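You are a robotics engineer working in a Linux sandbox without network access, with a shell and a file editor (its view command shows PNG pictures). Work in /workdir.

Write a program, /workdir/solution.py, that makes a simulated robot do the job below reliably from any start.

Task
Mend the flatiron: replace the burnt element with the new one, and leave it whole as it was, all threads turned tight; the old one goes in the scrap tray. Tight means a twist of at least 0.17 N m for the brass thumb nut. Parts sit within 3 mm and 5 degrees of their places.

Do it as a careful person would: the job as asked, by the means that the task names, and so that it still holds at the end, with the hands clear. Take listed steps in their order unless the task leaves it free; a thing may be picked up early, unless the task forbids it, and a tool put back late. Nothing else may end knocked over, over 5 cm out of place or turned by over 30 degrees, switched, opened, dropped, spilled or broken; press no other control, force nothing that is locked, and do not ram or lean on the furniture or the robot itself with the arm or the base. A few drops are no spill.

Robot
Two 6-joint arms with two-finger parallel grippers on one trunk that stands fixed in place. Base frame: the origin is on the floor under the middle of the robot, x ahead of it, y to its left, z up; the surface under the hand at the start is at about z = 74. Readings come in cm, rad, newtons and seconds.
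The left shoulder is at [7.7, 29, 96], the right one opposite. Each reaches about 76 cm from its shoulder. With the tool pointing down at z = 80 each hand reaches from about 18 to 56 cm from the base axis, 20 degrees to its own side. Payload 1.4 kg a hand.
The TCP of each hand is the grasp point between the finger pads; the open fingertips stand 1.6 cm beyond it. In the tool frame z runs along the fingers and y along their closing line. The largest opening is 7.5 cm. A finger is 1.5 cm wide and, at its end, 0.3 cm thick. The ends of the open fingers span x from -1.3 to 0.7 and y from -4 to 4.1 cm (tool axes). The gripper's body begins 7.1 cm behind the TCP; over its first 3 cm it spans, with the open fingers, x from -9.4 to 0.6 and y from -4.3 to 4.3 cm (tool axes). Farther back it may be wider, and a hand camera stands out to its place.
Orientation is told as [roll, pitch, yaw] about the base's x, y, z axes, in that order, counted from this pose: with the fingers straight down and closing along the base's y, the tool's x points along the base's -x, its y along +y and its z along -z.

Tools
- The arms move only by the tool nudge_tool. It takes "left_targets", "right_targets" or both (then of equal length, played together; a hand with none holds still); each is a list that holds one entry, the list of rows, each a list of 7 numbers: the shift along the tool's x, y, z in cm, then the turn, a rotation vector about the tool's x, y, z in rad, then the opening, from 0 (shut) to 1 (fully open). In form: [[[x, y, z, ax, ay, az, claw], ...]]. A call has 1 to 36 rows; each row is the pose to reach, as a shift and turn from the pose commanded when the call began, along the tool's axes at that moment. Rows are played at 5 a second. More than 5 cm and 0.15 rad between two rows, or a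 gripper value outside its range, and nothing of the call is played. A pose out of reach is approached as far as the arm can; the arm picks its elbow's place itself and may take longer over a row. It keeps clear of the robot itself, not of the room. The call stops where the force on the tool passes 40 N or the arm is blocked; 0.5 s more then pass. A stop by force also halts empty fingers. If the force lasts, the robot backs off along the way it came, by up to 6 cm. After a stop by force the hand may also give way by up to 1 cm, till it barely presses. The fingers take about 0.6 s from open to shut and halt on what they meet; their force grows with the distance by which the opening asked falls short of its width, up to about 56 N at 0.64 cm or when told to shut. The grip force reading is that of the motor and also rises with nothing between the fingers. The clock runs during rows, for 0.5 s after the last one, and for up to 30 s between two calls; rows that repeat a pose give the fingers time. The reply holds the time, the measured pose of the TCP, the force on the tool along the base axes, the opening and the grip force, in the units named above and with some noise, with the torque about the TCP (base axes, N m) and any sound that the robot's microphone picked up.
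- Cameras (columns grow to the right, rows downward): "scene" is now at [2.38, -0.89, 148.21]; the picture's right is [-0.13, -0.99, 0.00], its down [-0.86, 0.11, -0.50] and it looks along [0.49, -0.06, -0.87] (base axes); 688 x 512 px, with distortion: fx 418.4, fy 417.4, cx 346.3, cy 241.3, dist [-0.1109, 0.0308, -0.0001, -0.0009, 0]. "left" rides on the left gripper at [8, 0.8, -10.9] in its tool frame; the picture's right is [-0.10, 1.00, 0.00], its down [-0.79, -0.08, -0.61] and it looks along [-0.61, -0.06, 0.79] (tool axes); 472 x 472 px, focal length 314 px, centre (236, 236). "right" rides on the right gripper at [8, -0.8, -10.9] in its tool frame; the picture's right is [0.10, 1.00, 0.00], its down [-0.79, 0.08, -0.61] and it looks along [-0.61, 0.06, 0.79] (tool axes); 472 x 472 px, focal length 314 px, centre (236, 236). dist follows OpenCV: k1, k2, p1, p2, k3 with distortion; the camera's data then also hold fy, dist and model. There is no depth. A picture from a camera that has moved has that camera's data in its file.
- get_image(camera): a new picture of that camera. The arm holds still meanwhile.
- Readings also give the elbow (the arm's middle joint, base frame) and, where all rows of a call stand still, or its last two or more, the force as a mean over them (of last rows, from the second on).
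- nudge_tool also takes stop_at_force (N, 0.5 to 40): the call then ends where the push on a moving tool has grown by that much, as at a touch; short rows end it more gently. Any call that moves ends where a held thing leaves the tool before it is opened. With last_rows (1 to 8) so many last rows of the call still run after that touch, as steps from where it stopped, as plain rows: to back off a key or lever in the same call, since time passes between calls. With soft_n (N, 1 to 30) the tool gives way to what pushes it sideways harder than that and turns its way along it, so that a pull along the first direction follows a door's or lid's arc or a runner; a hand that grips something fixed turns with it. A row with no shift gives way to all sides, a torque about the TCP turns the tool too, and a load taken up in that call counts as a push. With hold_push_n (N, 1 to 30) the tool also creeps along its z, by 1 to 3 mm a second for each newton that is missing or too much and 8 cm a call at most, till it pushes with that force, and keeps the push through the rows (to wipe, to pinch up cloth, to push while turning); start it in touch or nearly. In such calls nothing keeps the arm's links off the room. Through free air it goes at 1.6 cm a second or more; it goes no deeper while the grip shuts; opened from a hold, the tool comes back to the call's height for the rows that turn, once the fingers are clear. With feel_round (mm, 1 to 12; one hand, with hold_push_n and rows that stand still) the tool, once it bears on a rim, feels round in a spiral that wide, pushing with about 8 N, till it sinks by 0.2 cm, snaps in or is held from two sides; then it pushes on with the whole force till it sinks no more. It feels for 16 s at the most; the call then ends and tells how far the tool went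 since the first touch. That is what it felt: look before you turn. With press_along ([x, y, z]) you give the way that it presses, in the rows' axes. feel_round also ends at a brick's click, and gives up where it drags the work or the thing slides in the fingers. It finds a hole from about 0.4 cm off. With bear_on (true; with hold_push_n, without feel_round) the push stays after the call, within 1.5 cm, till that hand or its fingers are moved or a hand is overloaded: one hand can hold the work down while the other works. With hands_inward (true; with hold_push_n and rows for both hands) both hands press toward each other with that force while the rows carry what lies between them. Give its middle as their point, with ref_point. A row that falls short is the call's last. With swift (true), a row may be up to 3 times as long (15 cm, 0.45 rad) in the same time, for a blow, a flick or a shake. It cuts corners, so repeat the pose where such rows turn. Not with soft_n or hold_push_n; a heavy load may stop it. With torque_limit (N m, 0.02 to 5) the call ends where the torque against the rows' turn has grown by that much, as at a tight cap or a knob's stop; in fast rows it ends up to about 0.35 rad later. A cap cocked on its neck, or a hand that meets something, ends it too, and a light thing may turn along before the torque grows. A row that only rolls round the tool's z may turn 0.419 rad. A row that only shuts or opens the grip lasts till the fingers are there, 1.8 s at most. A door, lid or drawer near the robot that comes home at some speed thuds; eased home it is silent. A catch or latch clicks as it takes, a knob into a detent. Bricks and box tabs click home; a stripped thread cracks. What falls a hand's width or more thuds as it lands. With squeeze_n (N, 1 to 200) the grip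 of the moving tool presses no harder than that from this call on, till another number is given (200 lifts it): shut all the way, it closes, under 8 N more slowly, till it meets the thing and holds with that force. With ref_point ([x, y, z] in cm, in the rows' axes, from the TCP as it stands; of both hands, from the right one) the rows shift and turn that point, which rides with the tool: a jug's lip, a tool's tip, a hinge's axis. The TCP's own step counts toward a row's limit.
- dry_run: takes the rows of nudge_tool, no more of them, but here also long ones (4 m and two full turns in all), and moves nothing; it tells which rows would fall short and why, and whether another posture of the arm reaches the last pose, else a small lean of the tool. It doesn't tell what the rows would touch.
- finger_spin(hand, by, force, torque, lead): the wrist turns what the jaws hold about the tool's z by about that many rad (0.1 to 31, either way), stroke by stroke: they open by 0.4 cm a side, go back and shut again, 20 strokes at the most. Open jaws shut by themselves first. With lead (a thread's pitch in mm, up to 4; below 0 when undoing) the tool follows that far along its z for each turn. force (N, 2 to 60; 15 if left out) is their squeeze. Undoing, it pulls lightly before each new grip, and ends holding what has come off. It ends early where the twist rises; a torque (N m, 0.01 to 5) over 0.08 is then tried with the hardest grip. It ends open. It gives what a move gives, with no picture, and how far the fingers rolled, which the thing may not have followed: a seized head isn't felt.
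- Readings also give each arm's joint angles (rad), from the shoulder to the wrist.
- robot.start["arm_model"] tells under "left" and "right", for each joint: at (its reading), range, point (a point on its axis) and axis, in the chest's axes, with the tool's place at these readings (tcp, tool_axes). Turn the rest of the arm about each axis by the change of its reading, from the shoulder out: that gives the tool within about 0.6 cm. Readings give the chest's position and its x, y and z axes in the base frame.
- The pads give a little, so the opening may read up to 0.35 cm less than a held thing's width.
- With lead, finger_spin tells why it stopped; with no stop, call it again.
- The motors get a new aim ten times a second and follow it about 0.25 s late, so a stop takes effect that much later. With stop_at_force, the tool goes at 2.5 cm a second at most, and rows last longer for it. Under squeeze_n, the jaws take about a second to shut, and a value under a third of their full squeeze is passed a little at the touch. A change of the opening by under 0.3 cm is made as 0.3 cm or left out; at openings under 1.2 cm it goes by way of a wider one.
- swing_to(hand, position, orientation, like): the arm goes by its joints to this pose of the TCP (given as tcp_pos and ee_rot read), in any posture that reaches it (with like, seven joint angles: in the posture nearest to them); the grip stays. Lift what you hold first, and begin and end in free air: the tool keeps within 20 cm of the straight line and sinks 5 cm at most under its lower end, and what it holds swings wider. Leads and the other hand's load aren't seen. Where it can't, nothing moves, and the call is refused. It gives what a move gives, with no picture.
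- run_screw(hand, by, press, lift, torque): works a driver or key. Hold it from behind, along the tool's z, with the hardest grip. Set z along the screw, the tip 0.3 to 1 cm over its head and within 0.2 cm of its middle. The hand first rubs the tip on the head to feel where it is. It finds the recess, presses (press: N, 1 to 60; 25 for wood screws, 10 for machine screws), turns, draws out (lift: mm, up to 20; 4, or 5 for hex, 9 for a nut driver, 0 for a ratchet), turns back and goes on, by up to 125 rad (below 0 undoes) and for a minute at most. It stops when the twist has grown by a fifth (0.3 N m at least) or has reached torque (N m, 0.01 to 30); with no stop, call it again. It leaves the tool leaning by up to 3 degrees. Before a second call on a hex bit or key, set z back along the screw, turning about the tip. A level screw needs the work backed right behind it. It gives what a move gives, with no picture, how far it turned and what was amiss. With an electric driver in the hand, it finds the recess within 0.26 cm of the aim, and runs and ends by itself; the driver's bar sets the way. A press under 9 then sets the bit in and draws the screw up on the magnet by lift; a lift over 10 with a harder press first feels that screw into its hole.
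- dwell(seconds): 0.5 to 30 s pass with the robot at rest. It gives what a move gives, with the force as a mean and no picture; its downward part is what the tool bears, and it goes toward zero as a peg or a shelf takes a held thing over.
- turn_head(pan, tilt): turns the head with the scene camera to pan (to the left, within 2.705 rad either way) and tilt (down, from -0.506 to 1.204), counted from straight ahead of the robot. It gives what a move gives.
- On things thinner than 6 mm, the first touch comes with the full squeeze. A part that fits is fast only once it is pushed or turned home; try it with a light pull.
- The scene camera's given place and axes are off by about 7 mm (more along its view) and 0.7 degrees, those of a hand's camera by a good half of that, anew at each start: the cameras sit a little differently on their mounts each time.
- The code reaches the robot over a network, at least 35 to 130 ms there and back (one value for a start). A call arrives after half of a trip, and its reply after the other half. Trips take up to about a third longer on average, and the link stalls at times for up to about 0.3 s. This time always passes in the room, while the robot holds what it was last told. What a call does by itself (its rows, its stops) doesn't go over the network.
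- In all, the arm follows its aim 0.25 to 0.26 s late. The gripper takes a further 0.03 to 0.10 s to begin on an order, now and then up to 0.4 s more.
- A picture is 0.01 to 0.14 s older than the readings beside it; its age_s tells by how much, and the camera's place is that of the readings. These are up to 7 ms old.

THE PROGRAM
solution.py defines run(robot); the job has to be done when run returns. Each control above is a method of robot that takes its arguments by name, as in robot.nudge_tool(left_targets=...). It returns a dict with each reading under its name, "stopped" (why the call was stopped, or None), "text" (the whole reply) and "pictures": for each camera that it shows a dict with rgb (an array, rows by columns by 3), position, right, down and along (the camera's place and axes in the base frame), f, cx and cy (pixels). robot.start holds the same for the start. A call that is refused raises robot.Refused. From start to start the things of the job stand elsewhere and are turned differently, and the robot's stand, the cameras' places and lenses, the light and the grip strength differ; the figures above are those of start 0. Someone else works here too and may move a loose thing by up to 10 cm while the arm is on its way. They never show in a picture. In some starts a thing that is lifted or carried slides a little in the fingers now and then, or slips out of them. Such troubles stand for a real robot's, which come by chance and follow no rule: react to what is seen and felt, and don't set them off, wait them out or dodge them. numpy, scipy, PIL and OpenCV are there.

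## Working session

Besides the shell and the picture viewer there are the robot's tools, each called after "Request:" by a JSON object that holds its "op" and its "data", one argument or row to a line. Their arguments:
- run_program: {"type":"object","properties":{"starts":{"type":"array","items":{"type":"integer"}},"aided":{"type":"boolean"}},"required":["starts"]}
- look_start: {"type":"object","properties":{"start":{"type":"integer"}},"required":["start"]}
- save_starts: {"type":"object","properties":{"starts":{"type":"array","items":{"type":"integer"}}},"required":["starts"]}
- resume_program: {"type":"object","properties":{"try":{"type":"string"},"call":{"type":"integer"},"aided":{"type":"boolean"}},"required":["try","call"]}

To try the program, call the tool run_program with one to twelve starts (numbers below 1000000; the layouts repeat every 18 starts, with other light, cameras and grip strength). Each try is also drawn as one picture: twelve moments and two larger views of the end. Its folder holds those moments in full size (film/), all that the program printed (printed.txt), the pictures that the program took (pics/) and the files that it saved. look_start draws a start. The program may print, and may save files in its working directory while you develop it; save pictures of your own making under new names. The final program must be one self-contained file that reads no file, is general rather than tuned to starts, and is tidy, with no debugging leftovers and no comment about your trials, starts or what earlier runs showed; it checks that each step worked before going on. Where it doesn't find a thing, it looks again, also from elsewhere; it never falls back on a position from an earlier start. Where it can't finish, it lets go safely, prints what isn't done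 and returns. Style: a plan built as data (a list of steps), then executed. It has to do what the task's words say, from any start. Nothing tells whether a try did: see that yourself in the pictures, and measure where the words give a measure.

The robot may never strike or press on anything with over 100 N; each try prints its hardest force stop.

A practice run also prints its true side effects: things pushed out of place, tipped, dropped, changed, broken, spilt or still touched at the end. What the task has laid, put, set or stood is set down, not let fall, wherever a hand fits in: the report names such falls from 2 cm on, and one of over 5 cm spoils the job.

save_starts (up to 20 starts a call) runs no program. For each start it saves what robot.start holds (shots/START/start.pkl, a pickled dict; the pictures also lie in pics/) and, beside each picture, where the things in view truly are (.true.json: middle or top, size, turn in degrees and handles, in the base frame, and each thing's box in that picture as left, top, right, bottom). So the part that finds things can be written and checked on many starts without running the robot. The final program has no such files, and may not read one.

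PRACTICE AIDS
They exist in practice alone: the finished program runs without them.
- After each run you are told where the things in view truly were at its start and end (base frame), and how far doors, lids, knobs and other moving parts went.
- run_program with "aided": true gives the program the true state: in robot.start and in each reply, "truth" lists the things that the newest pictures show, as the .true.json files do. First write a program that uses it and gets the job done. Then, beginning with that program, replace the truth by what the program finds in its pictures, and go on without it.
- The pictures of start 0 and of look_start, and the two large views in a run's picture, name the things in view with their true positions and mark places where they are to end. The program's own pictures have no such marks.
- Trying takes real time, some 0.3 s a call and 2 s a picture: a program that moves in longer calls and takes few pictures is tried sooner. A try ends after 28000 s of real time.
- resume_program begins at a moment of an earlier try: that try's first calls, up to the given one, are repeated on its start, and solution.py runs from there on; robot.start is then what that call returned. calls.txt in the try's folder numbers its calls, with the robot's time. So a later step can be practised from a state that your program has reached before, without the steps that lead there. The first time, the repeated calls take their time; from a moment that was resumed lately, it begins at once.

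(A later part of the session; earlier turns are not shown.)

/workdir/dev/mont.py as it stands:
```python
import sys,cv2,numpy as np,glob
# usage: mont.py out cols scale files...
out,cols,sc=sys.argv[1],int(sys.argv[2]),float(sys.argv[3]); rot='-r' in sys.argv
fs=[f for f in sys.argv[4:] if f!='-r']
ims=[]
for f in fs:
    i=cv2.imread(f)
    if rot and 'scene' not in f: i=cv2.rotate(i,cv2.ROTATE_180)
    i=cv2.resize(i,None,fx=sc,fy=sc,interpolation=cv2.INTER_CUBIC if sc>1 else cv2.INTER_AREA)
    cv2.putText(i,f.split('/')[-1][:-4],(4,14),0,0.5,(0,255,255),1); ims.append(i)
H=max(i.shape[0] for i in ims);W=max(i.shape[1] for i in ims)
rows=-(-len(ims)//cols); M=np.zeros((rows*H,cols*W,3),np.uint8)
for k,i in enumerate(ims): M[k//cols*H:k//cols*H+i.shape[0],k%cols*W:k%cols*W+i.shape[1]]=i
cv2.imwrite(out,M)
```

View /workdir/start0/pics/000_scene.png

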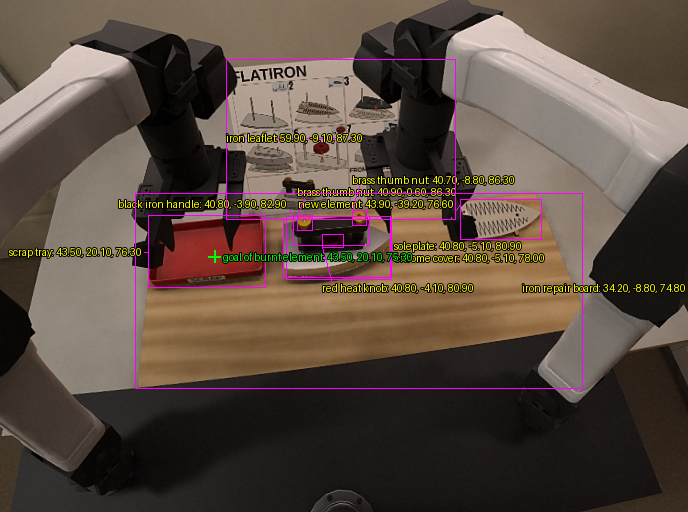

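```bash
cd /workdir; cat dev/lib1.py; cat dev/e13.py; ls runs; ls runs/010_start0 runs/010_start0/film; cat dev/truth_table.py
```

```text
import numpy as np, cv2, pickle, time, os
from scipy.spatial.transform import Rotation as Rot
np.set_printoptions(precision=2, suppress=True, linewidth=200)
R0=np.diag([-1.,1.,-1.])
def rpy2R(r): return Rot.from_euler('xyz',r).as_matrix()@R0
def rv(R): return Rot.from_matrix(R).as_rotvec()
def ex(v): return Rot.from_rotvec(v).as_matrix()
def down(yaw=0,pitch=0,roll=0): return rpy2R([roll,pitch,yaw])
def Rz(a): return ex([0,0,a])
V=lambda *a: np.array(a,float)
class Kin:
    def __init__(s,start,name):
        m=start['arm_model'][name]; s.idx=[0,1,3,4,5,6]
        s.at=np.array(m['at'])[s.idx]; s.rng=np.array(m['range'])[s.idx]
        c=np.array([0,0,96.])
        s.pt=np.array(m['point'])[s.idx]+c; s.ax=np.array(m['axis'])[s.idx]; s.ax/=np.linalg.norm(s.ax,axis=1)[:,None]
        s.tcp=np.array(m['tcp'])+c; s.R=Rot.from_matrix(np.array(m['tool_axes']).T).as_matrix()
    def fk(s,q,jac=False):
        R=np.eye(3); t=np.zeros(3); P=[];A=[]
        E=Rot.from_rotvec(s.ax*(q-s.at)[:,None]).as_matrix()
        for i in range(6):
            P.append(R@s.pt[i]+t); A.append(R@s.ax[i])
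            t=t+R@(s.pt[i]-E[i]@s.pt[i]); R=R@E[i]
        p=R@s.tcp+t; R=R@s.R
        if not jac: return p,R
        A=np.array(A); return p,R,np.vstack([np.cross(A,p-np.array(P)).T,A.T])
    def ik(s,p,R,q=None):
        q=s.at.copy() if q is None else q.copy()
        for it in range(60):
            pp,RR,J=s.fk(q,True); e=np.r_[p-pp,20*rv(R@RR.T)]; J[3:]*=20
            if np.abs(e).max()<1e-2: return q
            d=np.linalg.solve(J.T@J+0.5*np.eye(6),J.T@e); d*=min(1,0.4/np.abs(d).max())
            q=np.clip(q+d,s.rng[:,0],s.rng[:,1])
        return None
CAM={'left':np.array([8,.8,-10.9]),'right':np.array([8,-.8,-10.9])}
def lookpose(name,target,dist,yaw,pitch=0,roll=0,ang=0.38):
    R=down(yaw,pitch,roll); d=np.array([-np.sin(ang),0,np.cos(ang)])
    return np.array(target)-R@(CAM[name]+d*dist),R

CAL= {'left': [-0.00655, 0.01642, 0.00835, 0.0336, 0.02974, -0.07141, 0.0025, 0.00534, 0.00043, 0.26922, -0.18215, -0.20989, 0.0, 0.00018, 1e-05, 0.00927, 0.02001, -0.03103, 0.00252, 0.00042, -3e-05, -0.00013, 0.00018, 0.00064], 'right': [0.02716, 0.03178, -0.0269, 0.00536, 0.02325, -0.00213, -0.00298, 0.00456, 0.00325, -0.1012, -0.21281, -0.26872, 0.0, -0.00013, 0.00326, 0.00098, 0.01079, -0.01073, 0.00212, 9e-05, -0.00013, 1e-05, 0.001, -0.00069]}
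AM= {'arm_model': {'left': {'at': [0.51697, 0.24016, 0.00017, 1.45002, 1.4467, 1.56539, 0.51749], 'range': [[-2.58309, 3.01942], [-1.53589, 2.05949], [0.0, 0.0], [0.03491, 3.05433], [-1.53589, 1.53589], [0.03491, 3.10669], [-2.05949, 2.05949]], 'point': [[6.0, 30.0, -4.09], [7.74, 29.01, 0.0], [7.74, 29.01, 0.0], [13.2, 25.91, 25.64], [34.97, 13.53, 28.68], [38.43, 11.56, 21.3], [35.0, 13.49, 17.75]], 'axis': [[0.0, 0.0, -1.0], [0.4942, 0.8693, 0.0], [0.0, 0.0, 0.0], [0.4942, 0.8693, 0.0], [0.4942, 0.8693, 0.0], [0.8693, -0.4942, 0.0047], [-0.0014, 0.0069, 1.0]], 'slides': [False, False, False, False, False, False, False], 'tcp': [30.62, 13.4, 4.65], 'tool_axes': [[-1.0, -0.0005, -0.0014], [-0.0005, 1.0, -0.0069], [0.0014, -0.0069, -1.0]]}, 'right': {'at': [0.49375, 0.19967, 0.0, 1.49383, 1.43798, 1.57394, 0.49358], 'range': [[-2.58309, 3.01942], [-1.53589, 2.05949], [0.0, 0.0], [0.03491, 3.05433], [-1.53589, 1.53589], [0.03491, 3.10669], [-2.05949, 2.05949]], 'point': [[6.0, -30.0, -4.09], [7.76, -29.05, 0.0], [7.76, -29.05, 0.0], [12.37, -26.57, 25.88], [34.43, -14.69, 28.83], [37.97, -12.79, 21.47], [34.53, -14.65, 17.9]], 'axis': [[0.0, 0.0, 1.0], [-0.474, 0.8805, 0.0], [0.0, 0.0, 0.0], [-0.474, 0.8805, 0.0], [-0.474, 0.8805, 0.0], [-0.8805, -0.474, -0.0101], [0.0104, 0.0021, -0.9999]], 'slides': [False, False, False, False, False, False, False], 'tcp': [30.27, -14.63, 4.76], 'tool_axes': [[-0.9999, -0.0003, -0.0104], [-0.0003, 1.0, 0.0021], [0.0104, 0.0021, -0.9999]]}}}
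REC=[]; T0=time.time()
class Arm:
    def __init__(s,robot,name):
        s.r=robot; s.n=name; s.k=Kin(AM,name); y=np.array(CAL[name]); s.y=y
        s.off=y[:6]+y[12:18]*V(0,9,5.4,0,0,0); s.shift=V(.59,-.745,.81)
        s.read(robot.start); s.sync(); s.claw=min(1.,s.gap/7.5)
    def sync(s): s.cp=s.p.copy(); s.cR=s.R.copy(); s.cr=(s.rp.copy(),s.rR.copy())
    def read(s,o):
        s.o=o; n=s.n
        s.rp=np.array(o[n+'_tcp_pos'],float); s.rR=rpy2R(o[n+'_ee_rot']); s.gap=o[n+'_finger_gap']
        s.F=np.array(o[n+'_contact_force']); s.q=np.array(o[n+'_joint angles'])[s.k.idx]; s.T=np.array(o[n+'_wrist_torque'])
        p0,Ra=s.k.fk(s.q); p1,Rb=s.k.fk(s.q+s.off); s.C=Rb@Ra.T; s.c=p1+s.shift-s.C@p0
        s.p=s.C@s.rp+s.c; s.R=s.C@s.rR
    def toread(s,p,R,q):
        q=q.copy()
        for it in range(40):
            pp,RR,J=s.k.fk(q+s.off,True); e=np.r_[p-s.shift-pp,20*rv(R@RR.T)]; J[3:]*=20
            if np.abs(e).max()<1e-3: break
            d=np.linalg.solve(J.T@J+0.1*np.eye(6),J.T@e); q=np.clip(q+d*min(1,0.4/np.abs(d).max()),s.k.rng[:,0]+[.03,.03,.25,.03,.03,.05],s.k.rng[:,1]-.05)
        else: raise RuntimeError(f'out of reach {p} {q}')
        return q
    def log(s,tag=''):
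        print(tag,s.n[0],'t',s.o['clock'],int(time.time()-T0),'p',s.p,'err',s.p-s.cp,np.degrees(rv(s.R@s.cR.T)).round(1),'F',s.F,'T',s.T,'gap',s.gap,'gf',s.o[s.n+'_gripper_force'],s.extra())
    def extra(s):
        return [l for l in s.o['text'].split('\n') if not l.startswith(('clock','left_','right_','chest','head','right joints','left joints'))] or ''
    def path(s,poses,claw=None,tag=None,**kw):
        if claw is not None: s.claw=claw
        rows=[]; q=s.q
        for p,R in poses:
            q=s.toread(p,R,q); a,B=s.k.fk(q)
            rows.append([*map(float,s.cr[1].T@(a-s.cr[0])),*map(float,rv(s.cr[1].T@B)),float(s.claw)])
        o=s.r.nudge_tool(**{s.n+'_targets':[rows]},**kw)
        s.cp=np.array(p); s.cR=R; s.cr=(a,B); s.read(o)
        if tag or s.extra(): s.log(tag)
        if o['stopped'] or 'hold_push_n' in kw or 'soft_n' in kw: s.sync()
        return o
    def go(s,p=None,R=None,claw=None,step=3.,rstep=0.12,hold=0,tag=None,**kw):
        p=s.cp.copy() if p is None else np.array(p,float); R=s.cR.copy() if R is None else R
        d=p-s.cp; w=rv(R@s.cR.T)
        n=min(max(1,int(np.ceil(max(np.linalg.norm(d)/step,np.linalg.norm(w)/rstep)))),36-hold)
        return s.path([(s.cp+d*k/n,ex(w*k/n)@s.cR) for k in list(range(1,n+1))+[n]*hold],claw,tag,**kw)
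    def settle(s,p,R,tol=.06,tag=None):
        for k in range(12):
            if np.linalg.norm(s.p-p)<tol*(1+k/8) and np.linalg.norm(rv(R@s.R.T))<.008: break
            s.go(s.cp+.7*(p-s.p),ex(.7*rv(R@s.R.T))@s.cR)
        if tag: s.log(f'{tag} {k}')
    def at(s,p,R,tag=None,**kw): s.go(p,R,**kw); s.settle(np.array(p,float),R,tag=tag)
    def pic(s,tag=''):
        o=s.r.get_image(camera=s.n); P=o['pictures'][s.n]
        Rc=s.C@np.array([P['right'],P['down'],P['along']]).T; tc=s.C@P['position']+s.c+s.R@s.y[9:12]; Rc=s.R@ex(s.y[6:9])@s.R.T@Rc
        REC.append(dict(tag=tag,arm=s.n,rgb=P['rgb'],Rc=Rc,tc=tc,p=s.p,R=s.R,q=s.q,gap=s.gap,truth=o.get('truth')))
        cv2.imwrite(f'v{len(REC):02d}_{tag}.png',P['rgb'][...,::-1]); pickle.dump(REC,open('rec.pkl','wb')); return o
def truth(o,*names):
    for t in o['truth']:
        if any(n in t['name'] for n in names): print('   T',t['name'],t.get('centre'),t['size'],t['yaw'],t.get('tilt'),t.get('foot_top_z'))
IR=np.radians(-91.7); IC=V(40.78,-5.12,0)
def iron(x,y,z): return IC+Rz(IR)@V(x,y,z)
def stroke(A,p,y0,y1,dz,w=.5,rate=.36,tag=None):
    n=int(np.ceil(abs(y1-y0)/rate))
    A.go(claw=0)
    o=A.path([(p+[0,0,dz*k/n],down(y0+(y1-y0)*k/n)) for k in range(1,n+1)],swift=True,tag=tag)
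    A.go(claw=w)
    A.path([(p+[0,0,dz],down(y1+(y0-y1)*k/n)) for k in range(1,n+1)],swift=True)
    return o
def rep(A,o,tag):
    t=o['truth']; n=min([k for k in t if 'nut' in k['name']],key=lambda k:np.linalg.norm(A.p-k['centre'])); s=[k for k in t if 'sole' in k['name']]
    print(tag,'t',o['clock'],'p',A.p,'e',A.p-A.cp,'rot',np.degrees(rv(A.R@A.cR.T)).round(1),'yaw',round(np.degrees(o['right_ee_rot'][2]),1),'F',A.F,'T',A.T,'g',A.gap,o['right_gripper_force'],'nut',n['centre'],n['yaw'],n['tilt'],'sole',[(k['centre'],k['yaw']) for k in s],A.extra(),flush=True)
def run(robot):
    A=Arm(robot,'right'); p=V(38.02,-11.85,87.8); y0,y1=2.0,-1.3; n=10
    for k in range(13):
        A.go(claw=.45)
        A.path([(p,down(y1+(y0-y1)*j/n)) for j in range(1,n+1)],swift=True)
        A.go(claw=0,squeeze_n=9)
        o=A.path([(p,down(y0+(y1-y0)*j/n)) for j in range(1,n+1)],swift=True); rep(A,o,f'stroke {k}')
        if o['stopped']: break
    A.go(claw=.45)
    A.pic('seated'); A.go(p,down(1.5)); rep(A,A.go(claw=0,squeeze_n=200),'grip')
    A.go(A.cp-[0,0,1.5])
    for k in range(24):
        rep(A,A.go(R=down(1.5-.03*(k+1)),hold=2),f'tight {k}')
    A.go(A.cp+[0,0,1.5]);A.go(claw=.5); A.go(A.cp+[0,0,5]); A.pic('end')
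002_start0
003_start0
004_start0
004_start2
005_start0
006_start0
007_start0
008_start0
009_start0
010_start0
011_start0
012_start0
013_start0
014_start0
015_start0
016_start18
016_start19
016_start21
016_start23
016_start24
016_start25
016_start26
016_start29
016_start31
016_start32
016_start33
016_start35
runs/010_start0:
calls.txt
film
film.png
pics
printed.txt
rec.pkl
solution.py
v01_low.png
v02_set.png
v03_over.png
v04_in.png
v05_spread.png
v06_after.png

runs/010_start0/film:
00_402s.png
01_402s.png
02_424s.png
03_424s.png
04_424s.png
05_446s.png
06_446s.png
07_470s.png
08_470s.png
09_470s.png
10_472s.png
11_472s.png
import json,pickle,sys
for s in range(18):
    d=pickle.load(open(f'shots/{s}/start.pkl','rb'))
    t={}
    for c in ['left','right','scene']:
        for i,th in enumerate(json.load(open(f'shots/{s}/pics/000_{c}.true.json'))['things']):
            t[(th['name'],str(th.get('centre',th.get('top'))))]=th
    print('== start',s,d['left_tcp_pos'],d['right_tcp_pos'],d['head pan, tilt'],d['chest position'], d['pictures']['scene']['position'],d['pictures']['left']['f'])
    for k,th in sorted(t.items()):
        print('   ',th['name'],th.get('centre',th.get('top')),th['size'],th['yaw'],th.get('foot_top_z'))
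```

```bash
cd /workdir; cat dev/e9.py dev/e8.py dev/e7.py; ls runs/008_start0 runs/009_start0 runs/011_start0 runs/013_start0; python dev/mont.py view/m.png 4 1 -r runs/010_start0/v0[1-6]*.png runs/009_start0/v0[12]*.png; cat runs/010_start0/printed.txt | cut -c1-200 | tail -30
```

```text
def run(robot):
    global IC,IR
    L=Arm(robot,'left'); A=Arm(robot,'right'); IC=V(37.9,-17.45,0); IR=np.radians(-91.2)
    N=('pressure','burnt','thermo')
    A.claw=0; R=down(IR+np.pi/2,.17)
    A.go(V(27,8,A.cp[2]),R,step=2,tag='carry')
    A.go(V(27,8,79),R,step=2,tag='low'); truth(A.pic('low'),*N)
    for k in range(6):
        o=A.go(A.cp-[0,0,.5],tag='set'); truth(o,*N)
        if A.F[2]>1.5: break
    p=A.p.copy(); print('set at',p)
    A.go(claw=.68,tag='open'); o=A.go(A.cp+[0,0,5]); truth(A.pic('set'),*N)
    IC=p*[1,1,0]-Rz(IR)@V(-1,0,0)
    A.at(iron(-5,0,p[2]+2),R,'over',claw=.35); A.pic('over')
    A.at(iron(-5,0,p[2]-.05),R,'in',step=.5); truth(A.pic('in'),*N)
    for c in (.45,.5,.55,.6,.65,.7,.75,.8):
        o=A.go(claw=c,tag=f'spread {c}',squeeze_n=200); truth(o,*N)
    truth(A.pic('spread'),*N)
    A.go(claw=.35); A.go(A.cp+[0,0,8]); truth(A.pic('after'),*N)
def run(robot):
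    global IC,IR
    L=Arm(robot,'left'); A=Arm(robot,'right'); IC=V(37.9,-17.45,0); IR=np.radians(-91.2)
    def take(name,x,z,claw,lift,park,drop,sq,R,dy=0,Rp=None):
        p=iron(x,dy,z); Rp=R if Rp is None else Rp
        A.go(iron(x,dy,89.5),R,claw=claw); A.pic(name+'_high'); A.at(p+[0,0,3],R,step=1); A.pic(name+'_above'); A.at(p,R,'at',step=.5); A.pic(name+'_at')
        o=A.go(claw=0,squeeze_n=sq,tag='grip'); truth(o,name,'sole'); A.pic(name+'_grip')
        for d in (.5,.5,.5,1,1): o=A.go(A.cp+[0,0,d],step=.5,tag='lift'); truth(o,name,'sole')
        for k in range(3): o=A.go(A.cp+[0,0,(lift-3.5)/3],step=1,tag='lift'); truth(o,name,'sole')
        truth(A.pic(name+'_up'),name,'sole')
        o=A.go(park+[0,0,A.cp[2]],Rp,step=2,tag='carry')
        A.at(park+[0,0,z-drop+1],Rp,step=2); truth(A.pic(name+'_low'),name)
        o=A.go(A.cp-[0,0,1.8],step=.3,tag='set'); truth(o,name)
        A.go(claw=claw); o=A.go(A.cp+[0,0,3]); truth(A.pic(name+'_set'),name); A.go(park+[0,0,89.5])
    def views(tag):
        for yaw,pitch,d in [(1.57,0,22),(.8,-.3,24),(0,0,22),(0,-.9,22),(-1.4,0,22)]:
            p,Rr=lookpose('right',iron(-1,0,79),d,yaw,pitch); p[2]=max(p[2],89.5)
            A.go(p,Rr,hold=1); o=A.pic(tag)
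        A.go(iron(-1,0,90),down())
    A.go(iron(-1,0,90),down())
    take('pressure',-1,78.65,.68,13.3,V(44.5,1,0),1.1,45,down(IR+np.pi/2,.17),.2,down(IR+np.pi/2+1.2,.17)) if False else None
    take('pressure',-1,78.65,.68,13.3,V(24,-58,0),2.0,45,down(IR+np.pi/2,.17),.2)
    views('burnt')
    take('burnt',-8.1,77.9,.68,13,V(42,-1.5,0),.8,45,down(IR+np.pi),0,down(IR+np.pi)) if False else None
    p=iron(-8.1,0,77.9); R=down(IR+np.pi); name='burnt'
    A.go(iron(-8.1,0,89.5),R,claw=.68); A.pic(name+'_high'); A.at(p+[0,0,3],R,step=1); A.pic(name+'_above'); A.at(p,R,'at',step=.5); A.pic(name+'_at')
    o=A.go(claw=0,squeeze_n=45,tag='grip'); truth(o,name,'sole'); A.pic(name+'_grip'); p=A.p.copy(); R=A.R
    for d in (.5,.5,.5,1,1,3,3,3): o=A.go(A.cp+[0,0,d],step=.5,tag='lift'); truth(o,name,'sole')
    A.pic('burnt_up')
    for trial in range(3):
        A.go(p+[1,1,14],R); A.at(p+[0,0,11.6],R,'hover'); truth(A.pic('hover'),name,'sole')
        for k in range(4): o=A.go(A.cp-[0,0,.4],tag='down'); truth(o,name,'sole')
        A.pic('tried'); A.go(A.cp+[0,0,3],step=.5)
def run(robot):
    global IC,IR
    L=Arm(robot,'left'); A=Arm(robot,'right'); IC=V(37.92,-17.48,0); IR=np.radians(-91.2)
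    R=down(IR+np.pi)
    def take(name,x,z,claw,lift,park,drop,sq):
        p=iron(x,0,z)
        A.go(iron(x,0,91),R,claw=claw); A.at(p+[0,0,3],R); A.pic(name+'_above'); A.at(p,R,'at',step=1); A.pic(name+'_at')
        o=A.go(claw=0,squeeze_n=sq,tag='grip'); truth(o,name,'sole'); A.pic(name+'_grip')
        for d in (.5,.5,.5,1,1): o=A.go(A.cp+[0,0,d],step=.5,tag='lift'); truth(o,name,'sole')
        o=A.go(A.cp+[0,0,lift-3.5],step=1,tag='lift'); truth(A.pic(name+'_up'),name,'sole')
        o=A.go(park+[0,0,A.cp[2]],step=2,tag='carry')
        A.at(park+[0,0,z-drop+1],R,step=2); truth(A.pic(name+'_low'),name)
        o=A.go(A.cp-[0,0,1.4],step=.3,tag='set'); truth(o,name)
        A.go(claw=claw); o=A.go(A.cp+[0,0,3]); truth(A.pic(name+'_set'),name); A.go(park+[0,0,91])
    take('handle',-1,85.5,.55,8,V(27,-20,0),5.4,25)
    take('knob',-1,82.1,.75,9,V(33,-2,0),5.4,30)
    take('cover',-1,81.1,.8,13.3,V(31,-38,0),.8,40)
    for yaw,pitch,d in [(1.57,0,22),(1.57,-.5,22),(.8,-.3,24),(0,0,22),(0,-.5,22),(0,-1,22),(-.8,-.3,22),(-1.4,0,22)]:
        try:
            p,Rr=lookpose('right',iron(-1,0,80),d,yaw,pitch); p[2]=max(p[2],89.5)
            A.go(p,Rr,hold=1); o=A.pic('inner')
        except RuntimeError as e: print(e)
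    truth(o,''); A.go(iron(-1,0,91),R)
runs/008_start0:
calls.txt
film
film.png
pics
printed.txt
rec.pkl
solution.py
v01_handle_above.png
v02_handle_at.png
v03_handle_grip.png
v04_handle_up.png
v05_handle_low.png
v06_handle_set.png
v07_knob_above.png
v08_knob_at.png
v09_knob_grip.png
v10_knob_up.png
v11_knob_low.png
v12_knob_set.png
v13_cover_above.png
v14_cover_at.png
v15_cover_grip.png
v16_cover_up.png
v17_cover_low.png
v18_cover_set.png
v19_inner.png
v20_inner.png
v21_inner.png
v22_inner.png
v23_inner.png
v24_inner.png
v25_inner.png
v26_inner.png

runs/009_start0:
calls.txt
film
film.png
pics
printed.txt
rec.pkl
solution.py
v01_pressure_high.png
v02_pressure_above.png
v03_pressure_at.png
v04_pressure_grip.png
v05_pressure_up.png
v06_pressure_low.png
v07_pressure_set.png
v08_burnt.png
v09_burnt.png
v10_burnt.png
v11_burnt.png
v12_burnt.png
v13_burnt_high.png
v14_burnt_above.png
v15_burnt_at.png
v16_burnt_grip.png
v17_burnt_up.png
v18_hover.png
v19_tried.png
v20_hover.png
v21_tried.png
v22_hover.png
v23_tried.png

runs/011_start0:
calls.txt
film
film.png
pics
printed.txt
rec.pkl
solution.py
v01_start.png
v02_end.png

runs/013_start0:
calls.txt
film
film.png
pics
printed.txt
rec.pkl
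solution.py
v01_above.png
v02_at.png
v03_up.png
v04_over.png
v05_on.png
v06_seated.png
v07_end.png
spread 0.55 r t 463.9 87 p [26.95 11.72 77.97] err [-0.4   0.18  2.15] [ 0.7  0.1 -0.2] F [-0.2 -1.3  0.5] T [ 0.   -0.01  0.01] gap 4.16 gf 0.0 
   T pressure plate [26.9, 5.8, 76.0] [15.9, 9.0, 1.6] -93.0 0 [75.2, 76.8]
   T thermostat [27.0, 7.8, 78.1] [2.8, 2.8, 4.3] -93.0 0 [76.0, 80.3]
   T burnt element [27.0, 7.6, 75.8] [18.6, 9.1, 1.9] -91.0 0 [74.9, 76.8]
spread 0.6 r t 464.7 89 p [26.95 11.68 77.99] err [-0.4   0.14  2.17] [ 0.6  0.1 -0.2] F [-0.9 -0.3  0.8] T [ 0.02 -0.01  0.  ] gap 4.46 gf 0.1 
   T pressure plate [26.8, 5.7, 76.0] [15.9, 9.0, 1.6] -93.0 0 [75.2, 76.8]
   T thermostat [27.0, 7.7, 78.1] [2.8, 2.8, 4.3] -93.0 0 [76.0, 80.3]
   T burnt element [27.0, 7.6, 75.8] [18.6, 9.1, 1.9] -91.0 0 [74.9, 76.8]
spread 0.65 r t 465.6 92 p [26.93 11.64 77.96] err [-0.42  0.1   2.13] [ 0.4  0.3 -0.2] F [-0.4 -1.4  1.7] T [-0.01 -0.04 -0.01] gap 4.85 gf 0.1 
   T pressure plate [26.8, 5.4, 76.0] [15.9, 9.0, 1.6] -94.0 0 [75.2, 76.8]
   T thermostat [27.0, 7.4, 78.1] [2.8, 2.8, 4.3] -94.0 0 [76.0, 80.3]
   T burnt element [27.1, 7.8, 75.8] [18.6, 9.1, 1.9] -91.0 0 [74.9, 76.8]
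spread 0.7 r t 467.0 96 p [26.9  11.62 77.91] err [-0.46  0.08  2.08] [ 0.5 -0.  -0.2] F [0.3 1.2 1.1] T [-0.04  0.01 -0.03] gap 5.26 gf 0.0 
   T pressure plate [26.8, 5.2, 76.0] [15.9, 9.0, 1.6] -94.0 0 [75.2, 76.8]
   T thermostat [27.0, 7.2, 78.1] [2.8, 2.8, 4.3] -94.0 0 [76.0, 80.3]
   T burnt element [27.1, 7.9, 75.8] [18.6, 9.1, 1.9] -91.0 0 [74.9, 76.8]
spread 0.75 r t 468.3 100 p [26.91 11.61 77.93] err [-0.44  0.07  2.1 ] [ 0.3  0.2 -0.2] F [-1.2 -1.3  1.6] T [ 0.06 -0.04  0.02] gap 5.64 gf 0.0 
   T pressure plate [26.8, 4.8, 76.0] [15.9, 9.0, 1.6] -94.0 0 [75.2, 76.8]
   T thermostat [27.0, 6.8, 78.1] [2.8, 2.8, 4.3] -94.0 0 [76.0, 80.3]
   T burnt element [27.1, 8.2, 75.8] [18.6, 9.1, 1.9] -91.0 0 [74.9, 76.8]
spread 0.8 r t 469.1 102 p [26.89 11.59 77.93] err [-0.46  0.05  2.1 ] [ 0.4  0.1 -0.2] F [-0.3 -0.1  1.8] T [-0.05  0.01  0.04] gap 6.01 gf 0.0 
   T pressure plate [26.8, 4.8, 76.0] [15.9, 9.0, 1.6] -94.0 0 [75.2, 76.8]
   T thermostat [27.0, 6.8, 78.1] [2.8, 2.8, 4.3] -94.0 0 [76.0, 80.3]
   T burnt element [27.1, 8.3, 75.8] [18.6, 9.1, 1.9] -91.0 0 [74.9, 76.8]
   T pressure plate [26.8, 4.8, 76.0] [15.9, 9.0, 1.6] -94.0 0 [75.2, 76.8]
   T thermostat [27.0, 6.8, 78.1] [2.8, 2.8, 4.3] -94.0 0 [76.0, 80.3]
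   T burnt element [27.1, 8.3, 75.8] [18.6, 9.1, 1.9] -91.0 0 [74.9, 76.8]
   T pressure plate [26.8, 5.6, 76.0] [15.9, 9.0, 1.6] -92.0 0 [75.2, 76.8]
   T thermostat [26.9, 7.6, 78.1] [2.8, 2.8, 4.3] -92.0 0 [76.0, 80.3]
   T burnt element [27.1, 8.3, 75.8] [18.6, 9.1, 1.9] -91.0 0 [74.9, 76.8]
```

View /workdir/view/m.png

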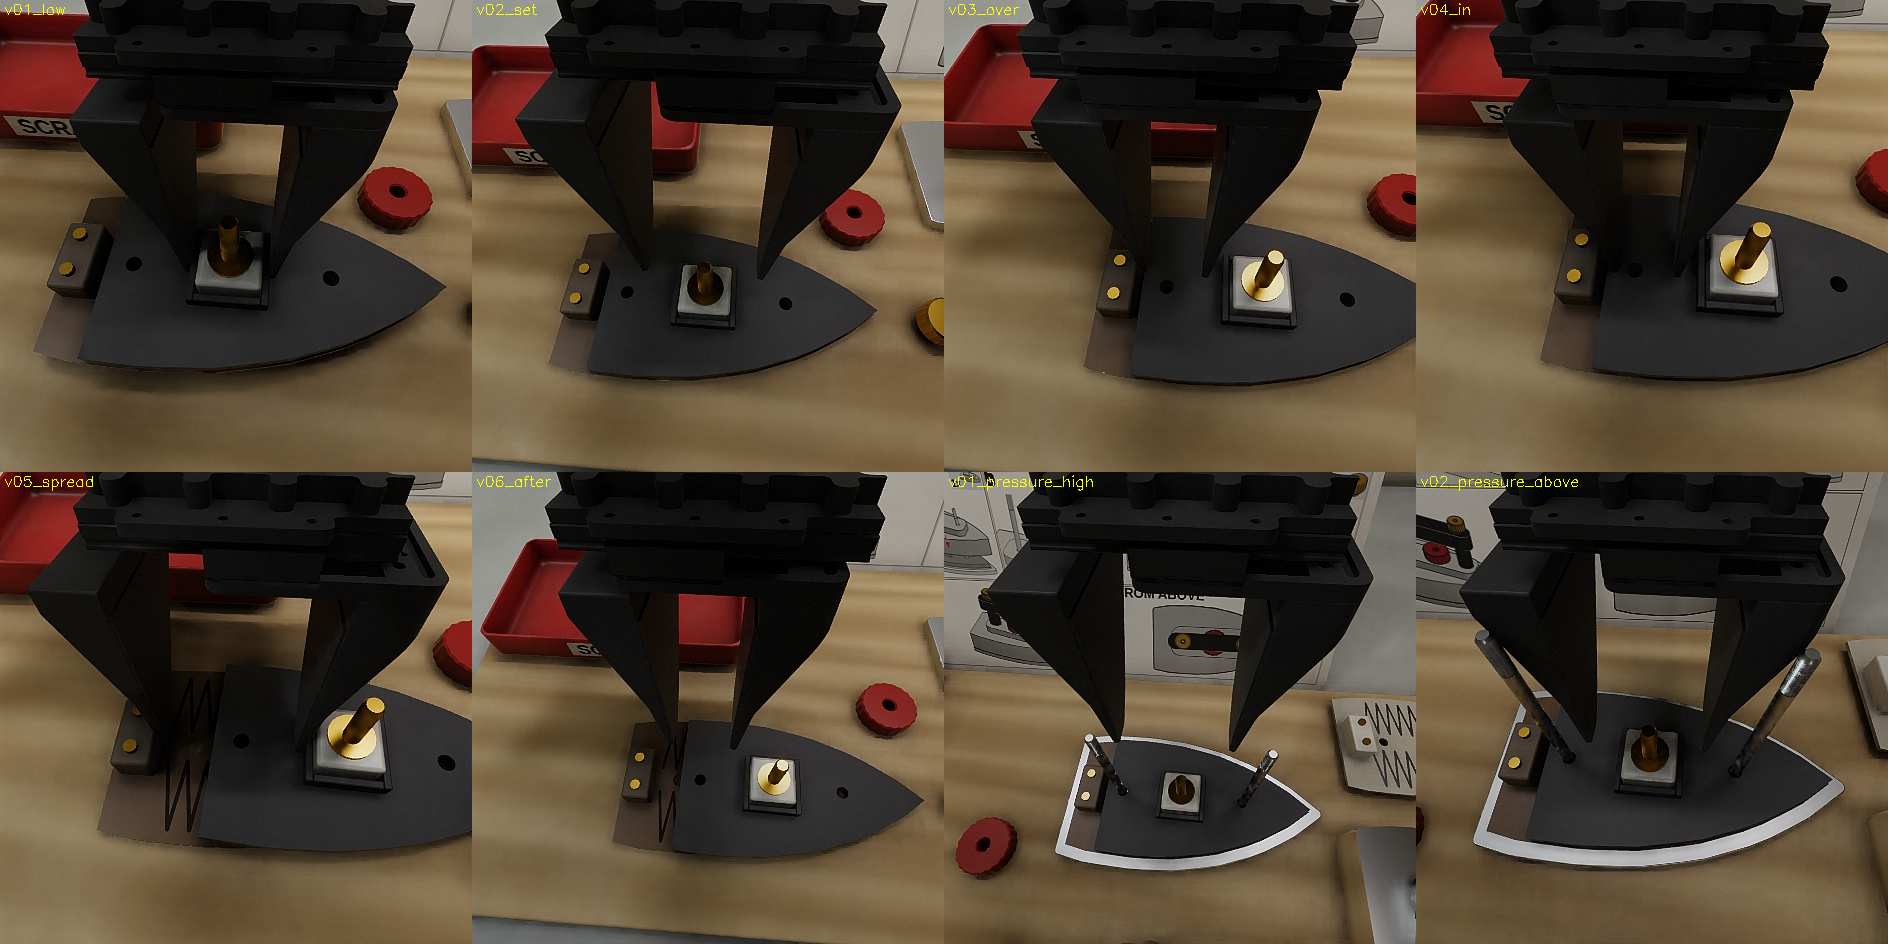

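```bash
cd /workdir; cut -c1-230 runs/015_start0/printed.txt | head -42; echo; cut -c1-200 runs/011_start0/printed.txt | head -30
```

```text
stroke 0 t 334.1 p [ 38.03 -11.69  87.23] e [ 0.01  0.16 -0.57] rot [ 0.2 -0.1  0.2] yaw -75.9 F [-0.5  1.9 -0.1] T [-0.05  0.01 -0.01] g 2.4 9.7 nut [37.9, -11.6, 86.8] 0.0 0 sole [([37.7, -17.2, 80.9], -92.0)] 
stroke 1 t 342.5 p [ 37.93 -11.53  87.27] e [-0.09  0.32 -0.53] rot [0.3 0.2 0.2] yaw -75.9 F [0.5 2.5 0.6] T [-0.01 -0.04  0.  ] g 2.4 9.7 nut [37.8, -11.6, 86.7] -180.0 0 sole [([37.7, -17.2, 80.9], -91.0)] 
stroke 2 t 350.8 p [ 37.91 -11.5   87.16] e [-0.11  0.35 -0.64] rot [0.4 0.1 0.3] yaw -75.8 F [-1.   2.3 -2. ] T [-0.03  0.05  0.07] g 2.4 9.9 nut [37.8, -11.6, 86.7] 0.0 0 sole [([37.7, -17.2, 80.9], -91.0)] 
stroke 3 t 359.4 p [ 37.91 -11.64  87.28] e [-0.11  0.21 -0.52] rot [0.5 0.4 0.3] yaw -75.8 F [-0.3  1.5 -0.4] T [ 0.   -0.07  0.05] g 2.4 10.0 nut [37.8, -11.6, 86.6] -180.0 0 sole [([37.7, -17.2, 80.9], -91.0)] 
stroke 4 t 367.6 p [ 37.88 -11.57  87.26] e [-0.14  0.28 -0.54] rot [0.6 0.4 0.5] yaw -75.6 F [-0.2  1.8  0.3] T [-0.02 -0.05  0.03] g 2.4 9.6 nut [37.7, -11.6, 86.6] 0.0 0 sole [([37.6, -17.2, 80.9], -91.0)] 
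stroke 5 t 375.9 p [ 37.84 -11.6   87.2 ] e [-0.18  0.25 -0.6 ] rot [0.5 0.5 0.5] yaw -75.6 F [0.7 1.  0.5] T [-0.02 -0.01  0.04] g 2.4 9.4 nut [37.7, -11.6, 86.5] -180.0 0 sole [([37.6, -17.2, 80.9], -91.0)] 
stroke 6 t 383.7 p [ 37.83 -11.57  87.22] e [-0.19  0.28 -0.58] rot [0.3 0.3 0.3] yaw -75.8 F [ 0.9  1.8 -0.1] T [-0.11  0.05  0.04] g 2.4 11.4 nut [37.7, -11.6, 86.5] 0.0 0 sole [([37.6, -17.2, 80.9], -91.0)] 
stroke 7 t 392.0 p [ 37.75 -11.4   87.22] e [-0.27  0.45 -0.58] rot [0.9 0.2 0.3] yaw -75.8 F [-0.4  2.7  0.1] T [-0.02 -0.01  0.06] g 2.4 9.5 nut [37.7, -11.6, 86.4] -180.0 0 sole [([37.6, -17.2, 80.9], -91.0)] 
stroke 8 t 400.4 p [ 37.75 -11.41  87.2 ] e [-0.27  0.44 -0.6 ] rot [0.8 0.4 0.4] yaw -75.7 F [-0.2  1.5 -0.2] T [0.05 0.03 0.04] g 2.41 9.9 nut [37.7, -11.6, 86.4] 0.0 0 sole [([37.6, -17.2, 80.9], -91.0)] 
stroke 9 t 408.8 p [ 37.73 -11.41  87.25] e [-0.29  0.44 -0.55] rot [0.9 0.5 0.3] yaw -75.8 F [ 1.9  2.7 -0.9] T [-0.07  0.09  0.05] g 2.4 9.3 nut [37.7, -11.6, 86.3] 180.0 0 sole [([37.6, -17.2, 80.9], -91.0)] 
stroke 10 t 417.1 p [ 37.7  -11.38  87.23] e [-0.32  0.47 -0.57] rot [0.9 0.7 1. ] yaw -75.1 F [0.8 2.2 0.9] T [-0.02 -0.01  0.19] g 2.46 11.8 nut [37.6, -11.6, 86.3] 10.0 0 sole [([37.6, -17.2, 80.9], -91.0)] 
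stroke 11 t 425.4 p [ 37.88 -11.9   87.29] e [-0.14 -0.05 -0.51] rot [-0.1  0.3  0.3] yaw -75.8 F [-0.7 -0.2  1.9] T [-0.02  0.02  0.08] g 2.41 6.3 nut [37.6, -11.6, 86.3] -2.0 0 sole [([37.6, -17.2, 80.9], -91.0)] 
stroke 12 t 433.5 p [ 37.82 -11.88  87.27] e [-0.2  -0.03 -0.53] rot [-0.3  0.4  0.1] yaw -76.1 F [-0.3  0.  -0.2] T [ 0.02 -0.01  0.06] g 2.41 7.0 nut [37.6, -11.6, 86.3] -2.0 0 sole [([37.5, -17.2, 80.9], -91.0)] 
grip t 440.8 p [ 37.67 -12.18  87.25] e [-0.35 -0.33 -0.55] rot [-0.1  0.7 -1.1] yaw 83.2 F [ 0.4 -0.5 -0.6] T [ 0.01  0.1  -0.03] g 2.38 56.0 nut [37.7, -11.6, 86.3] -2.0 0 sole [([37.6, -17.2, 80.9], -91.0)] 
tight 0 t 442.8 p [ 37.71 -12.22  87.16] e [-0.31 -0.37  0.86] rot [-0.1  0.7  0.4] yaw 82.9 F [1.3 0.9 6.4] T [0.03 0.36 0.1 ] g 2.38 56.3 nut [37.7, -11.6, 86.3] -2.0 0 sole [([37.6, -17.2, 80.9], -91.0)] 
tight 1 t 444.0 p [ 37.7  -12.21  87.16] e [-0.32 -0.36  0.86] rot [-0.2  0.5  1. ] yaw 81.8 F [ 0.9 -0.3  7.8] T [0.06 0.31 0.17] g 2.38 56.2 nut [37.7, -11.6, 86.3] -3.0 0 sole [([37.6, -17.2, 80.9], -91.0)] 
tight 2 t 445.2 p [ 37.73 -12.26  87.15] e [-0.29 -0.41  0.85] rot [-0.2  0.3  1.4] yaw 80.5 F [-0.3 -0.3  6.1] T [0.04 0.27 0.2 ] g 2.38 56.2 nut [37.7, -11.6, 86.3] -3.0 0 sole [([37.6, -17.2, 80.9], -91.0)] 
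tight 3 t 446.4 p [ 37.7  -12.26  87.15] e [-0.32 -0.41  0.85] rot [-0.3 -0.   1. ] yaw 78.4 F [ 0.3 -0.4  5.9] T [0.   0.26 0.13] g 2.38 55.7 nut [37.7, -11.6, 86.3] -3.0 0 sole [([37.6, -17.2, 80.9], -91.0)] 
tight 4 t 447.6 p [ 37.68 -12.26  87.13] e [-0.34 -0.41  0.83] rot [-0.4  0.   0.8] yaw 76.4 F [-0.3 -0.9  5.4] T [-0.03  0.16  0.12] g 2.35 56.4 nut [37.7, -11.6, 86.3] -3.0 0 sole [([37.6, -17.2, 80.9], -91.0)] 
tight 5 t 448.8 p [ 37.67 -12.3   87.15] e [-0.35 -0.45  0.85] rot [-0.3  0.1  0.6] yaw 74.6 F [ 0.1 -1.   5.8] T [0.   0.28 0.11] g 2.34 55.6 nut [37.7, -11.6, 86.3] -3.0 0 sole [([37.6, -17.2, 80.9], -91.0)] 
tight 6 t 450.0 p [ 37.64 -12.29  87.14] e [-0.38 -0.44  0.84] rot [-0.5 -0.   1.2] yaw 73.4 F [ 0.  -0.8  5.4] T [0.12 0.3  0.18] g 2.33 55.8 nut [37.7, -11.6, 86.3] -3.0 0 sole [([37.6, -17.2, 80.9], -91.0)] 
tight 7 t 451.2 p [ 37.64 -12.31  87.14] e [-0.38 -0.46  0.84] rot [-0.5  0.2  1.4] yaw 72.0 F [ 0.3 -0.4  8.5] T [0.02 0.3  0.22] g 2.33 55.7 nut [37.7, -11.6, 86.3] -3.0 0 sole [([37.6, -17.2, 80.9], -91.0)] 
tight 8 t 452.4 p [ 37.63 -12.33  87.14] e [-0.39 -0.48  0.84] rot [-0.5  0.2  2. ] yaw 70.8 F [ 0.5 -0.7  6. ] T [0.02 0.28 0.21] g 2.33 55.4 nut [37.7, -11.6, 86.3] -4.0 0 sole [([37.6, -17.2, 80.9], -91.0)] 
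tight 9 t 453.6 p [ 37.62 -12.34  87.17] e [-0.4  -0.49  0.87] rot [-0.5 -0.   2.2] yaw 69.3 F [ 0.1 -0.5  6.8] T [0.08 0.28 0.26] g 2.33 56.0 nut [37.7, -11.6, 86.3] -5.0 0 sole [([37.6, -17.2, 80.9], -91.0)] 
tight 10 t 454.8 p [ 37.61 -12.33  87.17] e [-0.41 -0.48  0.87] rot [-0.5  0.1  2.1] yaw 67.4 F [ 0.9 -1.2  6.3] T [0.2  0.46 0.32] g 2.33 56.4 nut [37.7, -11.6, 86.3] -6.0 0 sole [([37.6, -17.2, 80.9], -91.0)] 
tight 11 t 456.1 p [ 37.59 -12.33  87.16] e [-0.43 -0.48  0.86] rot [-0.4  0.1  2.5] yaw 66.1 F [ 0.6 -0.8  6.8] T [0.09 0.25 0.31] g 2.33 55.9 nut [37.7, -11.6, 86.3] -7.0 0 sole [([37.6, -17.2, 80.9], -91.0)] 
tight 12 t 457.3 p [ 37.58 -12.32  87.16] e [-0.44 -0.47  0.86] rot [-0.4  0.1  2.4] yaw 64.3 F [ 0.7 -0.2  8.2] T [0.2  0.31 0.29] g 2.33 55.8 nut [37.7, -11.6, 86.3] -9.0 0 sole [([37.6, -17.2, 80.9], -91.0)] 
tight 13 t 458.5 p [ 37.56 -12.32  87.17] e [-0.46 -0.47  0.87] rot [-0.5 -0.1  2.4] yaw 62.6 F [ 0.7 -1.3  5.4] T [0.07 0.24 0.35] g 2.33 56.3 nut [37.7, -11.6, 86.3] -10.0 0 sole [([37.6, -17.2, 80.9], -91.0)] 
tight 14 t 459.7 p [ 37.56 -12.31  87.16] e [-0.46 -0.46  0.86] rot [-0.6  0.2  2.5] yaw 61.0 F [0.5 0.  7.7] T [0.09 0.28 0.3 ] g 2.33 56.1 nut [37.7, -11.6, 86.3] -12.0 0 sole [([37.6, -17.2, 80.9], -91.0)] 
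tight 15 t 460.9 p [ 37.52 -12.3   87.15] e [-0.5  -0.45  0.85] rot [-0.4  0.3  2.7] yaw 59.5 F [ 0.  -0.1  5.7] T [0.1  0.29 0.31] g 2.33 56.2 nut [37.7, -11.6, 86.3] -13.0 0 sole [([37.5, -17.2, 80.9], -91.0)] 
tight 16 t 462.0 p [ 37.52 -12.3   87.15] e [-0.5  -0.45  0.85] rot [-0.4  0.3  2.7] yaw 57.7 F [0.3 0.1 5.6] T [0.08 0.27 0.37] g 2.33 56.0 nut [37.7, -11.6, 86.3] -15.0 0 sole [([37.5, -17.2, 80.9], -91.0)] 
tight 17 t 463.2 p [ 37.51 -12.29  87.15] e [-0.51 -0.44  0.85] rot [-0.6  0.4  3.1] yaw 56.4 F [-0.4 -0.2  6.2] T [0.05 0.21 0.42] g 2.33 56.3 nut [37.7, -11.6, 86.3] -16.0 0 sole [([37.5, -17.2, 80.9], -91.0)] 
tight 18 t 464.4 p [ 37.49 -12.29  87.15] e [-0.53 -0.44  0.85] rot [-0.6  0.4  3.2] yaw 54.8 F [ 0.1 -1.7  5.6] T [0.08 0.32 0.44] g 2.33 55.9 nut [37.7, -11.6, 86.3] -17.0 0 sole [([37.5, -17.2, 80.9], -92.0)] 
tight 19 t 465.7 p [ 37.48 -12.29  87.15] e [-0.54 -0.44  0.85] rot [-0.5  0.4  3.4] yaw 53.3 F [-0.1 -0.7  4.9] T [0.05 0.22 0.49] g 2.33 56.5 nut [37.7, -11.6, 86.3] -18.0 0 sole [([37.5, -17.2, 80.9], -92.0)] 
tight 20 t 466.9 p [ 37.47 -12.28  87.15] e [-0.55 -0.43  0.85] rot [-0.4  0.4  3.1] yaw 51.3 F [ 0.7 -0.7  6.7] T [-0.04  0.17  0.48] g 2.34 56.2 nut [37.7, -11.6, 86.3] -20.0 0 sole [([37.5, -17.2, 80.9], -92.0)] 
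tight 21 t 468.1 p [ 37.47 -12.26  87.15] e [-0.55 -0.41  0.85] rot [-0.5  0.6  3.3] yaw 49.8 F [ 0.5 -0.1  7.7] T [0.09 0.26 0.43] g 2.34 56.1 nut [37.7, -11.6, 86.3] -21.0 0 sole [([37.5, -17.2, 80.9], -92.0)] 
tight 22 t 469.3 p [ 37.46 -12.27  87.14] e [-0.56 -0.42  0.84] rot [-0.5  0.4  3.2] yaw 48.0 F [1.1 0.1 8. ] T [0.09 0.25 0.45] g 2.34 56.1 nut [37.7, -11.6, 86.3] -23.0 0 sole [([37.4, -17.2, 80.9], -92.0)] 
tight 23 t 470.5 p [ 37.46 -12.27  87.14] e [-0.56 -0.42  0.84] rot [-0.6  0.6  3.5] yaw 46.5 F [-1.2 -0.3  5. ] T [0.06 0.15 0.43] g 2.34 55.6 nut [37.7, -11.6, 86.3] -24.0 0 sole [([37.4, -17.2, 80.9], -93.0)] 

burnt off (0, 0) got [-0.04 -0.01 -0.07] rel [-0.2  0.1  7.1] moved [ 0.14  0.03 -1.14] rot [ 0.1 -0.6  0. ] F [ 0.2 -0.8 -3.7] sole [37.7, -17.2, 80.9] -92.0 0 part [85.7, 88.0] 1
burnt off (0.12, 0) got [ 0.15 -0.02  0.07] rel [0.  0.2 7.3] moved [-0.01  0.03 -1.28] rot [ 0.1 -0.5 -0.1] F [ 0.7  0.1 -5.2] sole [37.7, -17.2, 80.9] -92.0 0 part [85.7, 88.0] 1
burnt off (-0.12, 0) got [-0.15 -0.04  0.06] rel [-0.3  0.   7.2] moved [ 0.07  0.01 -0.32] rot [-0.1 -0.6  0.1] F [2.5 1.3 3.4] sole [37.7, -17.2, 80.9] -92.0 0 part [86.8, 88.9] 1
burnt off (0.2, 0) got [ 0.19  0.01 -0.02] rel [0.  0.2 7.1] moved [-0.06  0.07 -0.39] rot [0.8 0.  0.1] F [ 2.  -1.5  2.7] sole [37.7, -17.2, 80.9] -92.0 0 part [86.5, 88.9] 1
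burnt off (-0.2, 0) got [-0.25  0.01  0.05] rel [-0.4  0.1  7.2] moved [ 0.05  0.01 -0.28] rot [ 0.1 -0.9 -0.1] F [3.9 1.1 1.3] sole [37.7, -17.2, 80.9] -92.0 0 part [86.7, 89.0] 2
burnt off (0.3, 0) got [ 0.31 -0.03  0.02] rel [0.1 0.2 7.2] moved [ 0.13  0.05 -0.33] rot [-0.1 -0.3  0.1] F [4.  1.4 5.3] sole [37.7, -17.2, 80.9] -92.0 0 part [86.8, 88.9] 1
burnt off (-0.3, 0) got [-0.35 -0.01  0.05] rel [-0.5  0.1  7.2] moved [ 0.14  0.04 -0.33] rot [ 0.1 -0.5 -0.2] F [2.1 1.4 3.6] sole [37.7, -17.2, 80.9] -92.0 0 part [86.7, 89.0] 1
burnt off (0, 0) got [ 0.03 -0.02  0.01] rel [-0.2  0.2  7.2] moved [ 0.15  0.02 -1.48] rot [-0.1 -0.3  0.1] F [ 0.6 -0.2 -4.4] sole [37.7, -17.2, 80.9] -92.0 0 part [85.6, 87.7] 1
burnt off (0, 0.15) got [-0.05  0.11  0.02] rel [-0.2  0.2  7.2] moved [-0.   -0.04 -0.29] rot [ 0.1 -0.7 -0.1] F [2.1 1.  3.5] sole [37.7, -17.2, 80.9] -92.0 0 part [86.7, 89.0] 1
burnt off (0, -0.15) got [-0.05 -0.21  0.04] rel [-0.2  0.   7.2] moved [ 0.07  0.15 -0.45] rot [ 0.8 -0.7  0.2] F [ 1.9 -1.4  3.7] sole [37.7, -17.2, 80.9] -92.0 0 part [86.4, 89.0] 2
burnt off (0, 0.25) got [ 0.01  0.22 -0.07] rel [-0.2  0.3  7.1] moved [ 0.04  0.07 -0.19] rot [ 0.1 -0.4  0. ] F [3.2 1.5 3.7] sole [37.7, -17.2, 80.9] -92.0 0 part [86.8, 89.0] 1
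burnt off (0, -0.25) got [ 0.   -0.3   0.07] rel [-0.2 -0.1  7.2] moved [ 0.19  0.05 -1.45] rot [ 0.1 -0.6 -0.1] F [ 1.1  0.3 -4.4] sole [37.7, -17.2, 80.9] -92.0 0 part [85.6, 87.8] 1
burnt off (0, 0.35) got [-0.08  0.37 -0.08] rel [-0.2  0.5  7.1] moved [ 0.17  0.03 -0.18] rot [ 0.1 -0.2 -0.1] F [2.4 2.  3.8] sole [37.7, -17.2, 80.9] -92.0 0 part [86.8, 89.0] 1
burnt off (0, -0.35) got [-0.05 -0.41  0.02] rel [-0.3 -0.2  7.2] moved [ 0.16  0.07 -0.27] rot [ 0.3 -0.9 -0. ] F [2.9 0.8 3.7] sole [37.7, -17.2, 80.9] -92.0 0 part [86.7, 89.1] 2
```

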